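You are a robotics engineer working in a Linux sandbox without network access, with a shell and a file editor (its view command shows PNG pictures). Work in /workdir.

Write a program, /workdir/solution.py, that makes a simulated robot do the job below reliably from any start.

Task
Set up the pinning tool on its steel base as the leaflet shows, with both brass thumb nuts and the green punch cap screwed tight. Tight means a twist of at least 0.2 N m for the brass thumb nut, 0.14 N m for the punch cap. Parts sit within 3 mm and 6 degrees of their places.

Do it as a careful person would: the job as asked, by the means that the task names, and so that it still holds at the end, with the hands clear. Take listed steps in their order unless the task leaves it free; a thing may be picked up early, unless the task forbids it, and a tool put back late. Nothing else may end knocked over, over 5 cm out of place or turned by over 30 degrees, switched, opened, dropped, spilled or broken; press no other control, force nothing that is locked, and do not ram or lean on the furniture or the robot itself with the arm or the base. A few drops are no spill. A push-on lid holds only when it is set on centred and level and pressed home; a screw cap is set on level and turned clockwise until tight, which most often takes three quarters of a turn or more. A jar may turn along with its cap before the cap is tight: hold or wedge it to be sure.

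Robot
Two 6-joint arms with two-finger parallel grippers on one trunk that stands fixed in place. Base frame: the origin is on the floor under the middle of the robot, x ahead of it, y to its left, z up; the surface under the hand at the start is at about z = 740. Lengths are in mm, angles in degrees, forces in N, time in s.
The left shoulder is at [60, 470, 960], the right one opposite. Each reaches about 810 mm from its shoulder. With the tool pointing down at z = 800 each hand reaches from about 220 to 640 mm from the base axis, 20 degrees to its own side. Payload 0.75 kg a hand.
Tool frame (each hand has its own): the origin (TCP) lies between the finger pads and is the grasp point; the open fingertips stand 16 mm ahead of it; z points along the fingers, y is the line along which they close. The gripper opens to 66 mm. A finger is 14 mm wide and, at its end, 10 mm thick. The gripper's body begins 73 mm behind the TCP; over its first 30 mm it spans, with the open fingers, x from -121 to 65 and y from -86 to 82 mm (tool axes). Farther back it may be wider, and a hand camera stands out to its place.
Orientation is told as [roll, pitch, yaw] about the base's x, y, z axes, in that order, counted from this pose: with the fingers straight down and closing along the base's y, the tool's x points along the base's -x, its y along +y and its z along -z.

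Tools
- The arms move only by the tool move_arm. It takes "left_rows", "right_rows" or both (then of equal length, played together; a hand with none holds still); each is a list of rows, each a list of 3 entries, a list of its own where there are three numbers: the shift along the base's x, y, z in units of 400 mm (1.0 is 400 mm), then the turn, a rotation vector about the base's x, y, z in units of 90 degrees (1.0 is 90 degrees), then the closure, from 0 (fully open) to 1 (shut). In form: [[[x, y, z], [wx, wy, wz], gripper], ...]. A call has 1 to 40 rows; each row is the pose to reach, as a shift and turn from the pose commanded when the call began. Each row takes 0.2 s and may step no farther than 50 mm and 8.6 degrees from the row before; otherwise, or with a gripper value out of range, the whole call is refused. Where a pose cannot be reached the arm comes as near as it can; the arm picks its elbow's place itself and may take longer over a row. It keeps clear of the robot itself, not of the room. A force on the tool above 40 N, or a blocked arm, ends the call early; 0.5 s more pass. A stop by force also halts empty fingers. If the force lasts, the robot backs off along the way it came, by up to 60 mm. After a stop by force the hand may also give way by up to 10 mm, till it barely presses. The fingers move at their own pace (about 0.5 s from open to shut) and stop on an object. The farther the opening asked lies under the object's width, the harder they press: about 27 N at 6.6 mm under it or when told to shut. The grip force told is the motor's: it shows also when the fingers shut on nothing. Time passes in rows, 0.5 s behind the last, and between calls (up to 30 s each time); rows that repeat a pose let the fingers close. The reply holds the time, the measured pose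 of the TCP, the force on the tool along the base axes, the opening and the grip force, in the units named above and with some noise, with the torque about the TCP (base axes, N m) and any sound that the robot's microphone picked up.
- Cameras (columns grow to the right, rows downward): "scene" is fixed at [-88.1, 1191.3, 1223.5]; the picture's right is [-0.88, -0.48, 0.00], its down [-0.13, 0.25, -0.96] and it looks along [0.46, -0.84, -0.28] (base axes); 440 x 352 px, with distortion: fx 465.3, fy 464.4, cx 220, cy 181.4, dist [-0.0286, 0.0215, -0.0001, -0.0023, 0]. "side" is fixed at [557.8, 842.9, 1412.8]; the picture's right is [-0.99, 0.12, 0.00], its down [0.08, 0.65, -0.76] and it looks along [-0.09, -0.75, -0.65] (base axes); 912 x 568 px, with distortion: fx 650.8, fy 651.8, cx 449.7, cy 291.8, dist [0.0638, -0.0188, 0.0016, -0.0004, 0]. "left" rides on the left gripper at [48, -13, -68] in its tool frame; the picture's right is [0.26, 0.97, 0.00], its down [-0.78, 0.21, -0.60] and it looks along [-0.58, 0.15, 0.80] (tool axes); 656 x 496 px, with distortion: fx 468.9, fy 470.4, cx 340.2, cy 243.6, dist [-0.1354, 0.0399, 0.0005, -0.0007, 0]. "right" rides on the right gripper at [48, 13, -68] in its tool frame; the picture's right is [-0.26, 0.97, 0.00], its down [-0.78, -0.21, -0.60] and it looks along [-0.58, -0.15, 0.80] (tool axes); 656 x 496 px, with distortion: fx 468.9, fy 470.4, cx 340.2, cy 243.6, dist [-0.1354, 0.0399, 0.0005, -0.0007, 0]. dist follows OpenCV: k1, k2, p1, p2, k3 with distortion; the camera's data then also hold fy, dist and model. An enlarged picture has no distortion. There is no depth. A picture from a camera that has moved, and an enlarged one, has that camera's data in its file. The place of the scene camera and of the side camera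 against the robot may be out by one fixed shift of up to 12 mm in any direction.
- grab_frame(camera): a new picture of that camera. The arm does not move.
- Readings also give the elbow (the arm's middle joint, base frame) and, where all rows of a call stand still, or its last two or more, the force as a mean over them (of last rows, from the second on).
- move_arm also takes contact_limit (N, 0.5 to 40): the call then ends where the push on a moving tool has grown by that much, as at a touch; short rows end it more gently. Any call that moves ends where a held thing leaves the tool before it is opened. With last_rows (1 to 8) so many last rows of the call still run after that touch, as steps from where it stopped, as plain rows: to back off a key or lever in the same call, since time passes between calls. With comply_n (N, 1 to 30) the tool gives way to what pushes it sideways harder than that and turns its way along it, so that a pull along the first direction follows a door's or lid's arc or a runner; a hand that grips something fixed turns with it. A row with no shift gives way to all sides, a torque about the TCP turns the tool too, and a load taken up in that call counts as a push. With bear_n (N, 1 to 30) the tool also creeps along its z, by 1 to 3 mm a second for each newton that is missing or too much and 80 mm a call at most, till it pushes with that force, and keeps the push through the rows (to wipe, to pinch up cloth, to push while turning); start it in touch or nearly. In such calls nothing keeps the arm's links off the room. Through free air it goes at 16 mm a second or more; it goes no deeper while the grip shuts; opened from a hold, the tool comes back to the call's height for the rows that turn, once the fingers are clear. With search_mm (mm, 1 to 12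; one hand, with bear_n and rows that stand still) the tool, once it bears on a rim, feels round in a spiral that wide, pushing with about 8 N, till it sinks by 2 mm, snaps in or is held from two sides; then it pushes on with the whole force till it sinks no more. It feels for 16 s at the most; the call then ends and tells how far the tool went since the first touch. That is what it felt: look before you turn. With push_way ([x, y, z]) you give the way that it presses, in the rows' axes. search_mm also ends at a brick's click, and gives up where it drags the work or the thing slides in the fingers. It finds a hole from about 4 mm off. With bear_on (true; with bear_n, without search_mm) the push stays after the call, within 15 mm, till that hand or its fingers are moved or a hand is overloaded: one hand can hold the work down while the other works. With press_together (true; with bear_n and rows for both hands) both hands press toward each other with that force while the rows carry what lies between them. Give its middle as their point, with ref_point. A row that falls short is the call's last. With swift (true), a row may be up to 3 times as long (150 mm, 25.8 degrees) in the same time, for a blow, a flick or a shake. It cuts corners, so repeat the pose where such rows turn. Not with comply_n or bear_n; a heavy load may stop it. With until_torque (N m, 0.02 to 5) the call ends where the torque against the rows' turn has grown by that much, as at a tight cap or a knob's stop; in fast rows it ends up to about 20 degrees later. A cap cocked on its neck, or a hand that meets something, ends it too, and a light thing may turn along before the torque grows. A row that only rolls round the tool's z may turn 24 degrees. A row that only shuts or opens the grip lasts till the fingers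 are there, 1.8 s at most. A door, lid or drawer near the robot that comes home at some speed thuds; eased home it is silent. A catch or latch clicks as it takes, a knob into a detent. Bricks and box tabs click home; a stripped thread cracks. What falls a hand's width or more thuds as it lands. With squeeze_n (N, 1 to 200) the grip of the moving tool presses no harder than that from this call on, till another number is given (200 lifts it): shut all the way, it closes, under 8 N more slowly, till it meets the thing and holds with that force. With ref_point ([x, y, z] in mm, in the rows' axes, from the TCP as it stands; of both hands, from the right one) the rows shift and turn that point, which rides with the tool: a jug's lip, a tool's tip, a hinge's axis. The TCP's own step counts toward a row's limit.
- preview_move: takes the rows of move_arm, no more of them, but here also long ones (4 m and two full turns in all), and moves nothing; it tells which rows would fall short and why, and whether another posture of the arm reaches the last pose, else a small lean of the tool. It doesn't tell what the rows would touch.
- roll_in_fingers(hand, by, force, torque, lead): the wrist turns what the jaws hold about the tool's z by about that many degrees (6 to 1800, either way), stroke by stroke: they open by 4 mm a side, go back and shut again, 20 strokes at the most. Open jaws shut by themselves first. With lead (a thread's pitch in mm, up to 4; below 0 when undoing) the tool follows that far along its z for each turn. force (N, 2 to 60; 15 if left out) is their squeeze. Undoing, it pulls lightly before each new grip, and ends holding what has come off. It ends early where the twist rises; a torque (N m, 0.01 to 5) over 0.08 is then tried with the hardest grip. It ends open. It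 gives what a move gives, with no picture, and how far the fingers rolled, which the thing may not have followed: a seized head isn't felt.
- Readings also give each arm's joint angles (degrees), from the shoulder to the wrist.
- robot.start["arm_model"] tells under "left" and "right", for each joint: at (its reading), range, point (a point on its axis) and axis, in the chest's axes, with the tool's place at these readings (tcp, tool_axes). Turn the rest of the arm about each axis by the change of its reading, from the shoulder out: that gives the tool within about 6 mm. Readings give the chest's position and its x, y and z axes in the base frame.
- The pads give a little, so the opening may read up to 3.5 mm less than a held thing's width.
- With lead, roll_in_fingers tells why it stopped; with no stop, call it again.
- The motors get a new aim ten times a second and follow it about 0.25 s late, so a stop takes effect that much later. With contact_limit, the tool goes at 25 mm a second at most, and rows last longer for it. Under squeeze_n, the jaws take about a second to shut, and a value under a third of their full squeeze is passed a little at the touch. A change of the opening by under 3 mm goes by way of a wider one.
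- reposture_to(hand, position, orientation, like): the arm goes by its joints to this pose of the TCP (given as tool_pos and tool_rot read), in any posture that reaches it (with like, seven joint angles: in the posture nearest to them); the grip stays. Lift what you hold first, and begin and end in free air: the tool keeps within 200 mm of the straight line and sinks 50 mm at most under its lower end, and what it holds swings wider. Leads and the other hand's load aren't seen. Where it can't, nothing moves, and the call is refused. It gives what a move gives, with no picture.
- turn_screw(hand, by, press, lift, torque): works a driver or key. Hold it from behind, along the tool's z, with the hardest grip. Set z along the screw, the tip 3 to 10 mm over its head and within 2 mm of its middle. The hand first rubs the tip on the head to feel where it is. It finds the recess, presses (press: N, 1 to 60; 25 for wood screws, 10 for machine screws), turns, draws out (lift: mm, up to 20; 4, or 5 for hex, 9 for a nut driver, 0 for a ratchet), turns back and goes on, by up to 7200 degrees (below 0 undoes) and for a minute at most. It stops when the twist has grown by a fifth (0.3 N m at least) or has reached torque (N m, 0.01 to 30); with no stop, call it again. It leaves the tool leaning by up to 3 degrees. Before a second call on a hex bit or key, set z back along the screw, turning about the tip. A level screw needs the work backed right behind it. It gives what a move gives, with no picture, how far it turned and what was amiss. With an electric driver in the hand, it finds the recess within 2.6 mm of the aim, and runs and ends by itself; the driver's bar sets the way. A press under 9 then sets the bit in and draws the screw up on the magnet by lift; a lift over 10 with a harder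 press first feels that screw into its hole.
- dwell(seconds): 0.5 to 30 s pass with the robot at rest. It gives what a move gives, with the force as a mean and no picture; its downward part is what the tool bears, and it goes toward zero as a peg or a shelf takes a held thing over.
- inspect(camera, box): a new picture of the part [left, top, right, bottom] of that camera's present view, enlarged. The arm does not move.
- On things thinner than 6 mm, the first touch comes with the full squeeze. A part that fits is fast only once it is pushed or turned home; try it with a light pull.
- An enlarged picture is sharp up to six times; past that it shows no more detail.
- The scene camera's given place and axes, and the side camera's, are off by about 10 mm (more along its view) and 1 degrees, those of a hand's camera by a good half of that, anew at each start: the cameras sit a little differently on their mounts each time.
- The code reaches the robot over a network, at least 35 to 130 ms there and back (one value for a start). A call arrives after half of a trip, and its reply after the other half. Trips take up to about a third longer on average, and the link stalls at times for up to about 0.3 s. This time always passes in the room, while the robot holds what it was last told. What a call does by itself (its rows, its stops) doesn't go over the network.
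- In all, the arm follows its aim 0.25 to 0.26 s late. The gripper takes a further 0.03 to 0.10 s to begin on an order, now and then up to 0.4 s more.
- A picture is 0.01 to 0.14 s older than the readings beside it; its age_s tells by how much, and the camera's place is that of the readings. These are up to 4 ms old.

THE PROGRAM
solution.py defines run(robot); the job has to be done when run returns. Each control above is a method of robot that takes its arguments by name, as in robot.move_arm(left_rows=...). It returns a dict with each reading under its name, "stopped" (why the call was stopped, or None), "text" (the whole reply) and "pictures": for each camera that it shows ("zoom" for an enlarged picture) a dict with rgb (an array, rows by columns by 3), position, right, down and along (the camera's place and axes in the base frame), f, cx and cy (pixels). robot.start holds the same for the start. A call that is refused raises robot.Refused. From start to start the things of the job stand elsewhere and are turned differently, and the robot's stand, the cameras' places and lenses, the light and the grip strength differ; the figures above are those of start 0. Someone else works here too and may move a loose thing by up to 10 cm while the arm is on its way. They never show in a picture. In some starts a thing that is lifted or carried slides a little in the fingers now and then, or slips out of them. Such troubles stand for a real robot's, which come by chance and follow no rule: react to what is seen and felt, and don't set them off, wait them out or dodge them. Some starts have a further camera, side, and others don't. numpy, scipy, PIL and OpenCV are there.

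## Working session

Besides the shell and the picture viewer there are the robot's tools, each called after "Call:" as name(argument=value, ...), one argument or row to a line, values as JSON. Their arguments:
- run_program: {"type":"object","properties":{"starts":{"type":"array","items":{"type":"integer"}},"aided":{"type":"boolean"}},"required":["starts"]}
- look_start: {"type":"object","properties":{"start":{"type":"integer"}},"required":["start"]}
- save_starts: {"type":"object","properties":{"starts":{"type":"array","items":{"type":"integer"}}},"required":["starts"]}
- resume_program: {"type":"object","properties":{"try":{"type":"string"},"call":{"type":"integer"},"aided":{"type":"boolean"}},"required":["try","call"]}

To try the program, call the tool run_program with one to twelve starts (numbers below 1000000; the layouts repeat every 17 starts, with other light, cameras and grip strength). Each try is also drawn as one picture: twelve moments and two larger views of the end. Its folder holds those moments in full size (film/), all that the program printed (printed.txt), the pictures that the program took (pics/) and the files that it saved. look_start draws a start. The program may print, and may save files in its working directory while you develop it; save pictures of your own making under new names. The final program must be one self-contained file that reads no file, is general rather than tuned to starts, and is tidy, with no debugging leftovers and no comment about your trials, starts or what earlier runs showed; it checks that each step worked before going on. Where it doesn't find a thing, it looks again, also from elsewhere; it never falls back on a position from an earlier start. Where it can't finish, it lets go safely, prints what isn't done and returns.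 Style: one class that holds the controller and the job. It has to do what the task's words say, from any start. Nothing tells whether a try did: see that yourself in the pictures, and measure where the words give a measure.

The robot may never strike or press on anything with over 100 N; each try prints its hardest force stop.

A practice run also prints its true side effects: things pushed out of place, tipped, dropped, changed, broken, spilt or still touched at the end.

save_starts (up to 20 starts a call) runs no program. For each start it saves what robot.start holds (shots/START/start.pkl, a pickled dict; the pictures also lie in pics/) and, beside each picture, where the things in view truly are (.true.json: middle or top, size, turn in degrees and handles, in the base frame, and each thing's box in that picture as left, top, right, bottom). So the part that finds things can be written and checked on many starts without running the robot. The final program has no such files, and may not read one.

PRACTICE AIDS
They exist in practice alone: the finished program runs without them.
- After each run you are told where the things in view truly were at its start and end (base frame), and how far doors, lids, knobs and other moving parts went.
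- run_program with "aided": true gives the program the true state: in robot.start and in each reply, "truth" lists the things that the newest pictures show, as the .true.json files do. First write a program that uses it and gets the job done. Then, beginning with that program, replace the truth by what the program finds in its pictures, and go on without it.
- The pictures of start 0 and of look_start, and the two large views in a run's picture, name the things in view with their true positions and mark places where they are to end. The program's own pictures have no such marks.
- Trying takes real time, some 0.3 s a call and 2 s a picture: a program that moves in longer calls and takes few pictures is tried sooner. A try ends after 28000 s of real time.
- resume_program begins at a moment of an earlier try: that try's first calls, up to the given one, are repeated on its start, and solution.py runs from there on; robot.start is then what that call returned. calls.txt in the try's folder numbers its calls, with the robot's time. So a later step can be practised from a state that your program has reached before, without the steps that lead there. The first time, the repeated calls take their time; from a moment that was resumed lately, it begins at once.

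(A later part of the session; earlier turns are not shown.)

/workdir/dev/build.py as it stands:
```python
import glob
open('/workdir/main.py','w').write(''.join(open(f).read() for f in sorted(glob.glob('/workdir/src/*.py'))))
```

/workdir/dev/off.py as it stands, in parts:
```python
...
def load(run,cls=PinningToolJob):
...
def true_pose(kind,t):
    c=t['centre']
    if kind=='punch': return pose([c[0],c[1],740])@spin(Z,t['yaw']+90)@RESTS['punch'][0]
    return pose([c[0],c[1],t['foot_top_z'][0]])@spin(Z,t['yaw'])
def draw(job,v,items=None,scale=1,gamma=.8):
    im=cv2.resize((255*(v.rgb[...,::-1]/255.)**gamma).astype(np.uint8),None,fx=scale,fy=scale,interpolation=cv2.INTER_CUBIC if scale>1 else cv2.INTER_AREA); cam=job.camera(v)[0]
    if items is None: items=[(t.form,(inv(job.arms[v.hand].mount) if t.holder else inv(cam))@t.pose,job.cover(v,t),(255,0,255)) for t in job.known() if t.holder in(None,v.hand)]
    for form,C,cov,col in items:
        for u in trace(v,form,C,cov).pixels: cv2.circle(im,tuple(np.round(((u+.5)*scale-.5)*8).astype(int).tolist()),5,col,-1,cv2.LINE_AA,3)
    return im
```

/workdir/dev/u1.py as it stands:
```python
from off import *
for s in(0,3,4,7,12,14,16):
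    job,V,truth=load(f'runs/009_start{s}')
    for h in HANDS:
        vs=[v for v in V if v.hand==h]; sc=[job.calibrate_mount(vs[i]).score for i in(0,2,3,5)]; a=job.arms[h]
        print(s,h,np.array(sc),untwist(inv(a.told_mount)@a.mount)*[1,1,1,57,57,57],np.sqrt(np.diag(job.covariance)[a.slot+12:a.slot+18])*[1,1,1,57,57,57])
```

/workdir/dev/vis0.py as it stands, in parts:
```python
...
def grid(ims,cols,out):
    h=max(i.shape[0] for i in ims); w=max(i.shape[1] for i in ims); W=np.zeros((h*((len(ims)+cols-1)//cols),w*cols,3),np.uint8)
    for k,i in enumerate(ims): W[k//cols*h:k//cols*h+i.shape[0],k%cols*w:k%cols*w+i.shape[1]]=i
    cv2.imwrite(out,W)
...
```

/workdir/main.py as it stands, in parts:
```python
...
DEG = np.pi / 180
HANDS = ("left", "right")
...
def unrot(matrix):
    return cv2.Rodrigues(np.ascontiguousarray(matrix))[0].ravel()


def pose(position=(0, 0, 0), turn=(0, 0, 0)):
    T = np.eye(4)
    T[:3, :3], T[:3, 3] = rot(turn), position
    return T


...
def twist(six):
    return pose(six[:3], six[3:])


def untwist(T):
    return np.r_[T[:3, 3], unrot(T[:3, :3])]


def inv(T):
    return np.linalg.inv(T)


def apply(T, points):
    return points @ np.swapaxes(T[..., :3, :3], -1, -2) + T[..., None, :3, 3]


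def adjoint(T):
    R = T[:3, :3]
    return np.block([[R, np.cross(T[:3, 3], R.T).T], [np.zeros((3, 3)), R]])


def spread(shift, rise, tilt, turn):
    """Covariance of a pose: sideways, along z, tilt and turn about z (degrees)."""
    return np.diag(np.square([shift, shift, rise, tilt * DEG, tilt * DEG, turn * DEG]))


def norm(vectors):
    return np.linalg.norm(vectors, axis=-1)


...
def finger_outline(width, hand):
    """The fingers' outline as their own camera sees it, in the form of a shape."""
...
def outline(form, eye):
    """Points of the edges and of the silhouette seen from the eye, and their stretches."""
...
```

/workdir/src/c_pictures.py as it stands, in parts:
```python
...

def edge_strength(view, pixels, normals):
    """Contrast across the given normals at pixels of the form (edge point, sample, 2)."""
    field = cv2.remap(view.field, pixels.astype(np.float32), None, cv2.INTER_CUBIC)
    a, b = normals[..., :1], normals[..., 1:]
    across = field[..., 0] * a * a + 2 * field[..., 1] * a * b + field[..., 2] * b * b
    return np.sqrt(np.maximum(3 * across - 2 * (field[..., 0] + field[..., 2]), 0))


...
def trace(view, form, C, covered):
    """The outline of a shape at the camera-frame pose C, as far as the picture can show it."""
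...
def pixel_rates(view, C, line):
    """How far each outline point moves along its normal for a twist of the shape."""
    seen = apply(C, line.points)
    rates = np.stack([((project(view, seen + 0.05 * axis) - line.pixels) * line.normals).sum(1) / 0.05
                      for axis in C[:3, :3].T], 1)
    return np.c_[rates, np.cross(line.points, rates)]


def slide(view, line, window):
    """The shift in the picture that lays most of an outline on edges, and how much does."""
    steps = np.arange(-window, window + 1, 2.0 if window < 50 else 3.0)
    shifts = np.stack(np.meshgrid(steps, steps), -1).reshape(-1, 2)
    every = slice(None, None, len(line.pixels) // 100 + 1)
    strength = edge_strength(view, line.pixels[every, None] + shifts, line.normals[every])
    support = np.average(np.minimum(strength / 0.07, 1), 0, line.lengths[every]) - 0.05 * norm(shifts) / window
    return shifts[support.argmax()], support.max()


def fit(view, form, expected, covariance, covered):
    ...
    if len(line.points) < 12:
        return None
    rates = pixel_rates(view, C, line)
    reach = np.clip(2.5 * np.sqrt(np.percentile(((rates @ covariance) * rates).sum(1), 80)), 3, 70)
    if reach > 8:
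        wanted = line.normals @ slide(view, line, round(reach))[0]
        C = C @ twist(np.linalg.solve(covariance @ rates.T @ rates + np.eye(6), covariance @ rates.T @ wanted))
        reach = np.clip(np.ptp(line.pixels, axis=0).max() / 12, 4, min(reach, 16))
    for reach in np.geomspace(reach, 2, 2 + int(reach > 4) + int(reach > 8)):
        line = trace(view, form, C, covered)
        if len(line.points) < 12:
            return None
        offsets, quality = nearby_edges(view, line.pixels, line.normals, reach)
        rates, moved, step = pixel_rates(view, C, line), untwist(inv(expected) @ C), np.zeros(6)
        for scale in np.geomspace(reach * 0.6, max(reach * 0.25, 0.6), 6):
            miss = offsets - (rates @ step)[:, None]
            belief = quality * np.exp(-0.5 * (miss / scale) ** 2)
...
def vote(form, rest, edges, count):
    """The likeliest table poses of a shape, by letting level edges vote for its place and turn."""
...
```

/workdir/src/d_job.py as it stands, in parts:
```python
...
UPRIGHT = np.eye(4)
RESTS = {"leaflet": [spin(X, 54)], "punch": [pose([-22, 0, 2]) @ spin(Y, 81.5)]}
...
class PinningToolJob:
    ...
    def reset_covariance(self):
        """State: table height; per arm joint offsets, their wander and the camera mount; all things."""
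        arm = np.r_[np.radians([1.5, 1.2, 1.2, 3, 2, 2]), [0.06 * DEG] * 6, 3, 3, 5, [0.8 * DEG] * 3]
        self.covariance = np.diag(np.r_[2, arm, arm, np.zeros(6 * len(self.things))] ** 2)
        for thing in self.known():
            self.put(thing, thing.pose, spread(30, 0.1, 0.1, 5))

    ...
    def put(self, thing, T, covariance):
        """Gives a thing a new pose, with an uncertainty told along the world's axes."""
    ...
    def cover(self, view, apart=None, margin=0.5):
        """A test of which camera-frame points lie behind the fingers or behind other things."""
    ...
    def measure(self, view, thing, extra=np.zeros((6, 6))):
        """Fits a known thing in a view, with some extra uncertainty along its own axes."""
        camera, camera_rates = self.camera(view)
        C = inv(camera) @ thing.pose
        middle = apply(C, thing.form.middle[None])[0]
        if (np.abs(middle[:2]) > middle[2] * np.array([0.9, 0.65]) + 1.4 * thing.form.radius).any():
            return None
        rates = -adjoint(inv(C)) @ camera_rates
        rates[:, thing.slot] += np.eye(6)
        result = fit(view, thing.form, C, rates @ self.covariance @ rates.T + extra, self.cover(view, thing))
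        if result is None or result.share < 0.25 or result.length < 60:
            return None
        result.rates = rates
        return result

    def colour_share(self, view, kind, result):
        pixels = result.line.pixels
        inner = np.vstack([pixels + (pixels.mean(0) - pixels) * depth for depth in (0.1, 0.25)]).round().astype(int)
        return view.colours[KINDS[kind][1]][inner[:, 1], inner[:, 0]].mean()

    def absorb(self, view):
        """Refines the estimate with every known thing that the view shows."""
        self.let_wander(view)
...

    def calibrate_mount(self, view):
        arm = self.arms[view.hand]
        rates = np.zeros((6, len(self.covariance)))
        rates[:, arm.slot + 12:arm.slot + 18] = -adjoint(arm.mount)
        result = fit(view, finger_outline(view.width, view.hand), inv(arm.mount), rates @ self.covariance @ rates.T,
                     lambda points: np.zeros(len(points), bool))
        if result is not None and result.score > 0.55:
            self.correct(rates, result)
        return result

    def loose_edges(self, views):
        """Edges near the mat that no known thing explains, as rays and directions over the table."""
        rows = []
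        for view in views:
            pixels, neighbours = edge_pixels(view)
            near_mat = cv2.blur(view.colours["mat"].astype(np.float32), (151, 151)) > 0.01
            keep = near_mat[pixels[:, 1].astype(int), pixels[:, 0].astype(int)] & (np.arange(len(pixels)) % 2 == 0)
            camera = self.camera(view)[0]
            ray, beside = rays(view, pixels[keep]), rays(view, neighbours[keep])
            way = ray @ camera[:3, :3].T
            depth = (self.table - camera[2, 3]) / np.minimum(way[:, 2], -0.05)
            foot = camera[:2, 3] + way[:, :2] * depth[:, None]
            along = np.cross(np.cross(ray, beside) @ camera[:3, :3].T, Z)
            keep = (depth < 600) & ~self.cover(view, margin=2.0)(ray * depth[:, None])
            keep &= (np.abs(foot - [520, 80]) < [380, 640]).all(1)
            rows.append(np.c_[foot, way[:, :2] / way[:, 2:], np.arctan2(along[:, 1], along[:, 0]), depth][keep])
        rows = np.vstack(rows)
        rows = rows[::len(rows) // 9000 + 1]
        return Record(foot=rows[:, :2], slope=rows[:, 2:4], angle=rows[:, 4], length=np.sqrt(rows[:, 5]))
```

```bash
cd /workdir; python3 - <<'E'
s=open('src/c_pictures.py').read()
a=s.index('def slide('); b=s.index('    for reach in np.geomspace(reach, 2')
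s=s[:a]+'''def coarse_offsets(view, line, rates, covariance, window):
    """Searches shifts and the two next likeliest deformations for the best lie of an outline."""
    values, vectors = np.linalg.eigh(covariance)
    modes = rates @ vectors * np.sqrt(np.maximum(values, 0))
    modes -= line.normals @ np.linalg.lstsq(line.normals, modes, rcond=None)[0]
    modes, sizes, _ = np.linalg.svd(modes / np.sqrt(len(modes)), full_matrices=False)
    modes *= np.sqrt(len(modes))
    amounts = [np.linspace(-2.2, 2.2, 2 * min(int(size / 1.5), 5) + 1) * size * (size > 1.5) for size in sizes[:2]]
    steps = np.arange(-window, window + 1, max(2, window / 22))
    shifts = np.stack(np.meshgrid(steps, steps), -1).reshape(-1, 2)
    every = slice(None, None, len(modes) // 70 + 1)
    soft = Record(field=cv2.GaussianBlur(view.field, (0, 0), 1.8) * 2) if window > 25 else view
    best = (-1, None)
    for bend in (a * modes[:, 0] + b * modes[:, 1] for a in amounts[0] for b in amounts[1]):
        pixels = (line.pixels + bend[:, None] * line.normals)[every, None] + shifts
        strength = np.minimum(edge_strength(soft, pixels, line.normals[every], cv2.INTER_LINEAR) / 0.07, 1)
        support = np.average(strength, 0, line.lengths[every]) - 0.05 * norm(shifts) / window
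        if support.max() > best[0]:
            best = (support.max(), bend + line.normals @ shifts[support.argmax()])
    return best[1]


def fit(view, form, expected, covariance, covered):
    """Fits a shape to the edges near its expected camera-frame pose; None if it is out of sight."""
    C, line = expected, trace(view, form, expected, covered)
    if len(line.points) < 12:
        return None
    rates = pixel_rates(view, C, line)
    reach = np.clip(2.5 * np.sqrt(np.percentile(((rates @ covariance) * rates).sum(1), 80)), 3, 80)
    if reach > 8:
        wanted = coarse_offsets(view, line, rates, covariance, reach)
        C = C @ twist(np.linalg.solve(covariance @ rates.T @ rates + np.eye(6), covariance @ rates.T @ wanted))
        reach = np.clip(np.ptp(line.pixels, axis=0).max() / 12, 4, min(reach, 16))
'''+s[b:]
s=s.replace('def edge_strength(view, pixels, normals):','def edge_strength(view, pixels, normals, interpolation=cv2.INTER_CUBIC):').replace('None, cv2.INTER_CUBIC)','None, interpolation)')
open('src/c_pictures.py','w').write(s)
s=open('src/d_job.py').read()
s=s.replace('[0.06 * DEG] * 6, 3, 3, 5, [0.8 * DEG] * 3]','[0.06 * DEG] * 6, 4.5, 4.5, 4.5, [0.6 * DEG] * 3]')
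open('src/d_job.py','w').write(s)
E
python3 dev/build.py; time python3 dev/u1.py
```

```text
0 left [0.99 0.92 0.91 0.84] [  4.37  -3.82 -10.57   0.26   0.69   0.59] [0.14 0.08 0.05 0.06 0.07 0.02]
0 right [0.98 0.94 0.87 0.63] [-0.81  3.28  2.06  0.25 -0.94 -0.45] [0.11 0.07 0.04 0.05 0.07 0.02]
3 left [0.99 0.92 0.91 0.95] [ 2.6   2.12 -9.56  0.41  0.5   0.16] [0.13 0.08 0.05 0.05 0.07 0.02]
3 right [0.84 0.84 0.05 0.83] [-1.51  2.48  1.54  0.43  0.73 -1.05] [0.16 0.11 0.06 0.07 0.09 0.03]
4 left [0.98 0.94 0.96 0.94] [ 1.95  0.02 -4.46  0.67  0.75  0.02] [0.12 0.08 0.05 0.05 0.07 0.02]
4 right [0.97 0.92 0.91 0.88] [-1.41 -2.49  8.87  0.23  0.05 -0.14] [0.08 0.06 0.03 0.04 0.05 0.02]
7 left [0.98 0.98 0.93 0.87] [ 2.24  3.75 -1.91 -0.12 -0.04  0.21] [0.12 0.08 0.04 0.05 0.07 0.02]
7 right [0.94 0.92 0.9  0.91] [ 3.57 -9.26 10.94  0.13 -0.48  0.27] [0.08 0.05 0.03 0.04 0.05 0.02]
12 left [0.99 0.98 0.92 0.92] [ 1.87 -0.18 -0.31  0.59 -0.19  0.25] [0.11 0.07 0.04 0.05 0.07 0.02]
12 right [0.96 0.94 0.89 0.96] [ 1.47  5.86  6.81  0.16 -0.5   0.04] [0.09 0.06 0.04 0.05 0.05 0.02]
14 left [0.98 0.93 0.9  0.88] [10.68  1.37  6.83  0.06  0.01 -0.57] [0.09 0.07 0.04 0.05 0.05 0.02]
14 right [0.93 0.96 0.91 0.97] [ 5.82  4.15  1.72 -0.28 -0.09 -0.01] [0.1  0.07 0.04 0.05 0.06 0.02]
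16 left [0.97 0.97 0.86 0.95] [ 2.58 -1.96  0.45  0.08  0.03  0.23] [0.11 0.07 0.04 0.05 0.07 0.02]
16 right [0.93 0.96 0.8  0.91] [-0.28 -8.47  1.36 -0.15 -0.14  0.04] [0.11 0.07 0.04 0.05 0.07 0.02]
real	0m13.350s
user	0m11.506s
sys	0m0.823s
```

```bash
cd /workdir; python3 - <<'E'
s=open('src/d_job.py').read()
s=s.replace('[0.06 * DEG] * 6, 4.5, 4.5, 4.5, [0.6 * DEG] * 3]','[0.06 * DEG] * 6, [0.4] * 3, [0.15 * DEG] * 3]')
a=s.index('    def calibrate_mount('); b=s.index('    def loose_edges')
s=s[:a]+'''    def calibrate_mount(self, views):
        """Finds how a camera sits on its hand from the outline of the fingers."""
        arm = self.arms[views[0].hand]
        doubt = adjoint(arm.told_mount) @ spread(5.5, 5.5, 0.6, 0.6) @ adjoint(arm.told_mount).T
        best = (0, arm.told_mount)
        for first in range(len(views)):
            C, covariance, scores = inv(arm.told_mount), doubt, []
            for view in views[first:] + views[:first]:
                result = fit(view, finger_outline(view.width, view.hand), C, covariance,
                             lambda points: np.zeros(len(points), bool))
                scores.append(result.score if result else 0)
                if scores[-1] > 0.6:
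                    C, covariance = result.pose, inv(inv(covariance) + 0.2 * result.information)
            best = max(best, (np.mean(scores), inv(C)), key=lambda entry: entry[0])
            if min(scores) > 0.75:
                break
        arm.mount = best[1]
        return best[0]

'''+s[b:]
s+='''    def judge(self, thing, T, views):
        """Tries a pose for a thing in several views; gives the support for it and the refined pose."""
        own = adjoint(pose(turn=-unrot(T[:3, :3])))
        extent = 25 if thing.kind == "leaflet" else 3
        covariance = own @ spread(extent, 0.1, 0.1, min(8, 250 / thing.form.radius)) @ own.T
        scores, weights, colours = [], [], []
        for view in sorted(views, key=lambda view: norm(self.camera(view)[0][:3, 3] - T[:3, 3])):
            camera, rates = self.camera(view)
            C = inv(camera) @ T
            rates = adjoint(inv(C)) @ rates
            noise = rates @ self.covariance @ rates.T
            result = self.sight(view, thing, C, covariance + noise)
            if result is None or (not scores and result.share < 0.4):
                continue
            scores.append(result.score)
            weights.append(result.share * np.sqrt(result.length))
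            colours.append(self.colour_share(view, thing.kind, result))
            if result.score > 0.45:
                step = covariance @ inv(np.eye(6) + result.information @ (covariance + noise))
                T, covariance = T @ twist(step @ result.pull), covariance - step @ result.information @ covariance
            if len(scores) == 6 or (len(scores) == 2 and max(scores) < 0.4):
                break
        if not scores:
            return Record(thing=thing, pose=T, score=0, views=0, colour=0)
        return Record(thing=thing, pose=T, score=np.average(scores, weights=weights), views=len(scores),
                      colour=np.average(colours, weights=weights))

    def candidates(self, thing, views, edges, count):
        if len(edges.foot) < 10:
            return []
        return [self.judge(thing, pose(self.table * Z) @ T, views)
                for rest in RESTS.get(thing.kind, [UPRIGHT]) for T in vote(thing.form, rest, edges, count)]


'''
s=s.replace('''        middle = apply(C, thing.form.middle[None])[0]
        if (np.abs(middle[:2]) > middle[2] * np.array([0.9, 0.65]) + 1.4 * thing.form.radius).any():
            return None
        rates = -adjoint(inv(C)) @ camera_rates
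        rates[:, thing.slot] += np.eye(6)
        result = fit(view, thing.form, C, rates @ self.covariance @ rates.T + extra, self.cover(view, thing))
        if result is None or result.share < 0.25 or result.length < 60:
            return None
        result.rates = rates
        return result
''','''        rates = -adjoint(inv(C)) @ camera_rates
        rates[:, thing.slot] += np.eye(6)
        result = self.sight(view, thing, C, rates @ self.covariance @ rates.T + extra)
        if result is not None:
            result.rates = rates
        return result

    def sight(self, view, thing, C, covariance):
        """The fit of a thing's shape, or None if too little of it can be in view."""
        middle = apply(C, thing.form.middle[None])[0]
        if (np.abs(middle[:2]) > middle[2] * np.array([0.9, 0.65]) + 1.4 * thing.form.radius).any():
            return None
        result = fit(view, thing.form, C, covariance, self.cover(view, thing))
        return result if result and result.length > 60 and (result.share > 0.3 or result.length > 400) else None
''')
open('src/d_job.py','w').write(s)
E
python3 dev/build.py
cat > dev/u2.py <<'E'
from off import *
ims=[];keep={}
for s in(0,3,4,7,12,14,16):
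    job,V,truth=load(f'runs/009_start{s}')
    for h in HANDS:
        vs=[v for v in V if v.hand==h]; print(s,h,round(job.calibrate_mount([vs[i] for i in(0,3,5,7)]),2),untwist(inv(job.arms[h].told_mount)@job.arms[h].mount)*[1,1,1,57,57,57],end=' | ')
    # calibrate with truth seeds
    for kind,t in truth:
        if kind in('leaflet','pillar'): continue
        th=next(x for x in job.things if x.kind==kind and x.pose is None); job.put(th,true_pose(kind,t),spread(1,.1,.1,1 if kind!='punch' else 3))
    for rep in range(2):
        for v in sorted(V,key=lambda v:V.index(v)%9 not in(5,7,8)): R=job.absorb(v)
    print(job.table.round(1),[np.degrees(a.offset) for a in job.arms.values()])
    keep[s]=(job.arms,job.table,job.things,job.covariance)
    if s in(3,4): ims+=[draw(job,V[i],scale=.75) for i in(2,4,5,7,12,13,14,16)]
grid(ims,4,'v/a.png'); pickle.dump(keep,open('dev/cal.pkl','wb'))
E
time python3 dev/u2.py
```

```text
0 left 0.96 [  3.92  -3.76 -10.92   0.26   0.92   0.6 ] | 0 right 0.93 [-0.55  3.2   2.64  0.29 -1.1  -0.48] | Traceback (most recent call last):
  File "/workdir/dev/u2.py", line 12, in <module>
    for v in sorted(V,key=lambda v:V.index(v)%9 not in(5,7,8)): R=job.absorb(v)
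             ~~~~~~^^^^^^^^^^^^^^^^^^^^^^^^^^^^^^^^^^^^^^^^^^^
  File "/workdir/dev/u2.py", line 12, in <lambda>
    for v in sorted(V,key=lambda v:V.index(v)%9 not in(5,7,8)): R=job.absorb(v)
                                   ~~~~~~~^^^
ValueError: The truth value of an array with more than one element is ambiguous. Use a.any() or a.all()

real	0m2.718s
user	0m2.210s
sys	0m0.320s
```

View /workdir/v/a.png

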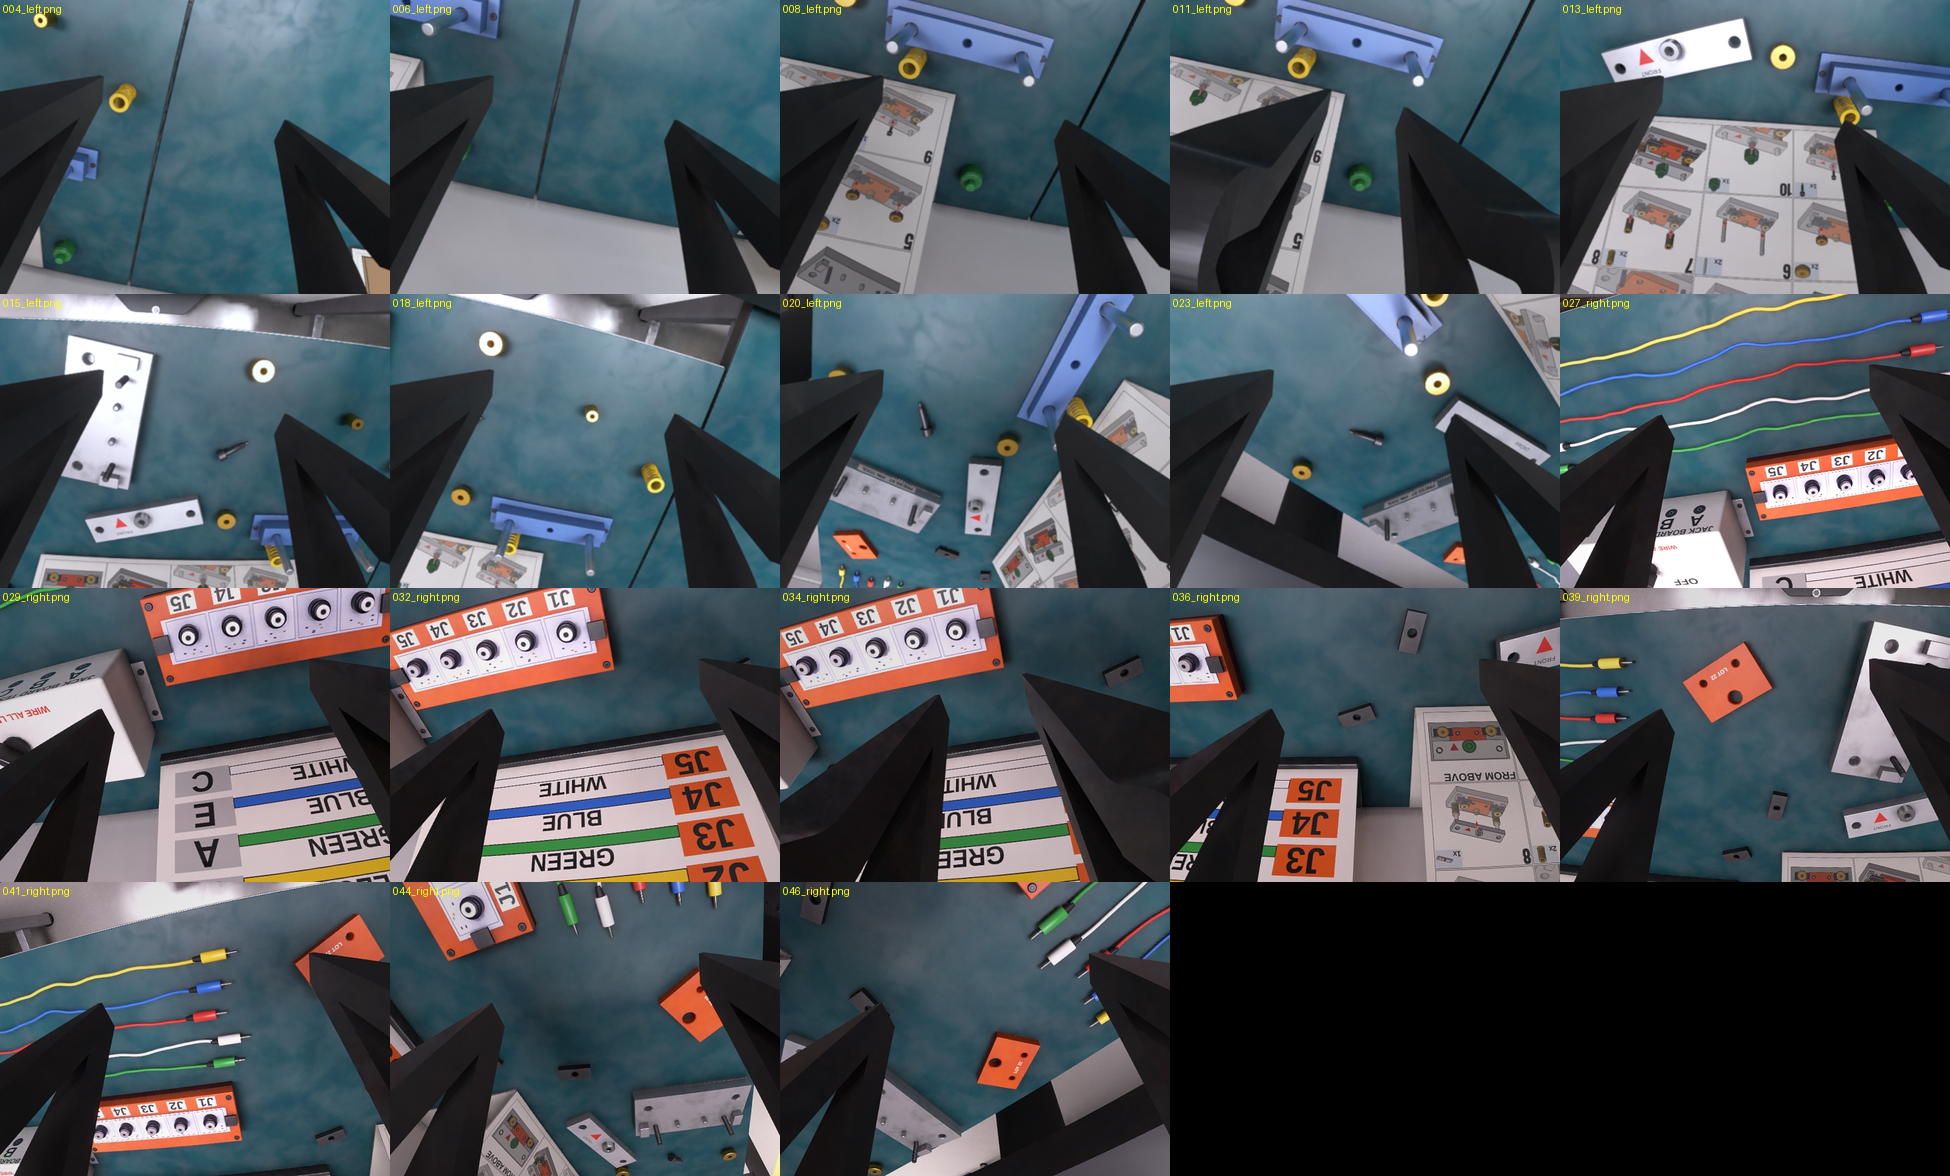

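```bash
cd /workdir; sed -i 's/for v in sorted(V,key=lambda v:V.index(v)%9 not in(5,7,8)): R=job.absorb(v)/for i in sorted(range(18),key=lambda i:i%9 not in(7,8)): R=job.absorb(V[i])/' dev/u2.py; time python3 dev/u2.py
```

```text
0 left 0.96 [  3.92  -3.76 -10.92   0.26   0.92   0.6 ] | 0 right 0.93 [-0.55  3.2   2.64  0.29 -1.1  -0.48] | 734.7 [array([ 1.2 ,  0.35,  0.56, -3.15, -0.02, -3.2 ]), array([-0.11,  1.3 , -1.03, -0.67,  2.11, -1.14])]
3 left 0.97 [ 2.21  2.2  -9.53  0.46  0.68  0.17] | 3 right 0.95 [ 3.33  4.26 -5.68  0.35 -0.72 -0.34] | 738.5 [array([ 0.36,  0.82, -0.86, -0.21,  1.64,  0.68]), array([-0.35,  0.81, -1.08, -0.14,  2.51, -1.46])]
4 left 0.96 [ 1.73  0.2  -4.67  0.77  0.86  0.01] | 4 right 0.96 [-1.18 -2.37  8.67  0.31 -0.1  -0.15] | 740.1 [array([ 0.44, -0.19,  0.01, -1.39,  0.06,  1.07]), array([ 0.32,  0.53, -0.82, -1.18,  1.15, -2.38])]
7 left 0.95 [ 2.08  3.82 -1.72 -0.05  0.05  0.2 ] | 7 right 0.95 [ 3.87 -9.14 10.88  0.22 -0.7   0.24] | 739.4 [array([-0.91, -0.29,  0.68,  1.77, -2.03, -1.82]), array([ 0.21, -0.14,  0.32, -0.51, -1.02,  1.61])]
12 left 0.97 [ 1.56 -0.12 -0.48  0.62 -0.03  0.23] | 12 right 0.95 [ 1.72  5.87  6.83  0.18 -0.66  0.01] | 739.3 [array([-0.37, -0.64,  0.97,  0.53, -1.66,  0.29]), array([ 1.02,  0.86, -1.39, -3.34,  1.55, -0.32])]
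14 left 0.96 [10.18  1.58  6.57  0.2   0.33 -0.57] | 14 right 0.95 [ 5.93  4.17  1.75 -0.26 -0.15 -0.01] | 735.3 [array([ 1.65,  0.1 ,  0.81, -3.56,  0.2 , -3.83]), array([ 0.59, -0.7 ,  1.58, -0.45, -3.12,  0.31])]
16 left 0.96 [ 2.31 -1.88  0.55  0.15  0.18  0.23] | 16 right 0.93 [-0.19 -8.55  1.57 -0.2  -0.2   0.02] | 737.1 [array([-0.29, -0.03,  0.54,  0.14, -1.3 ,  5.71]), array([-1.18,  1.21, -1.28,  1.69,  3.88, -2.96])]
real	0m50.533s
user	0m46.132s
sys	0m0.918s
```

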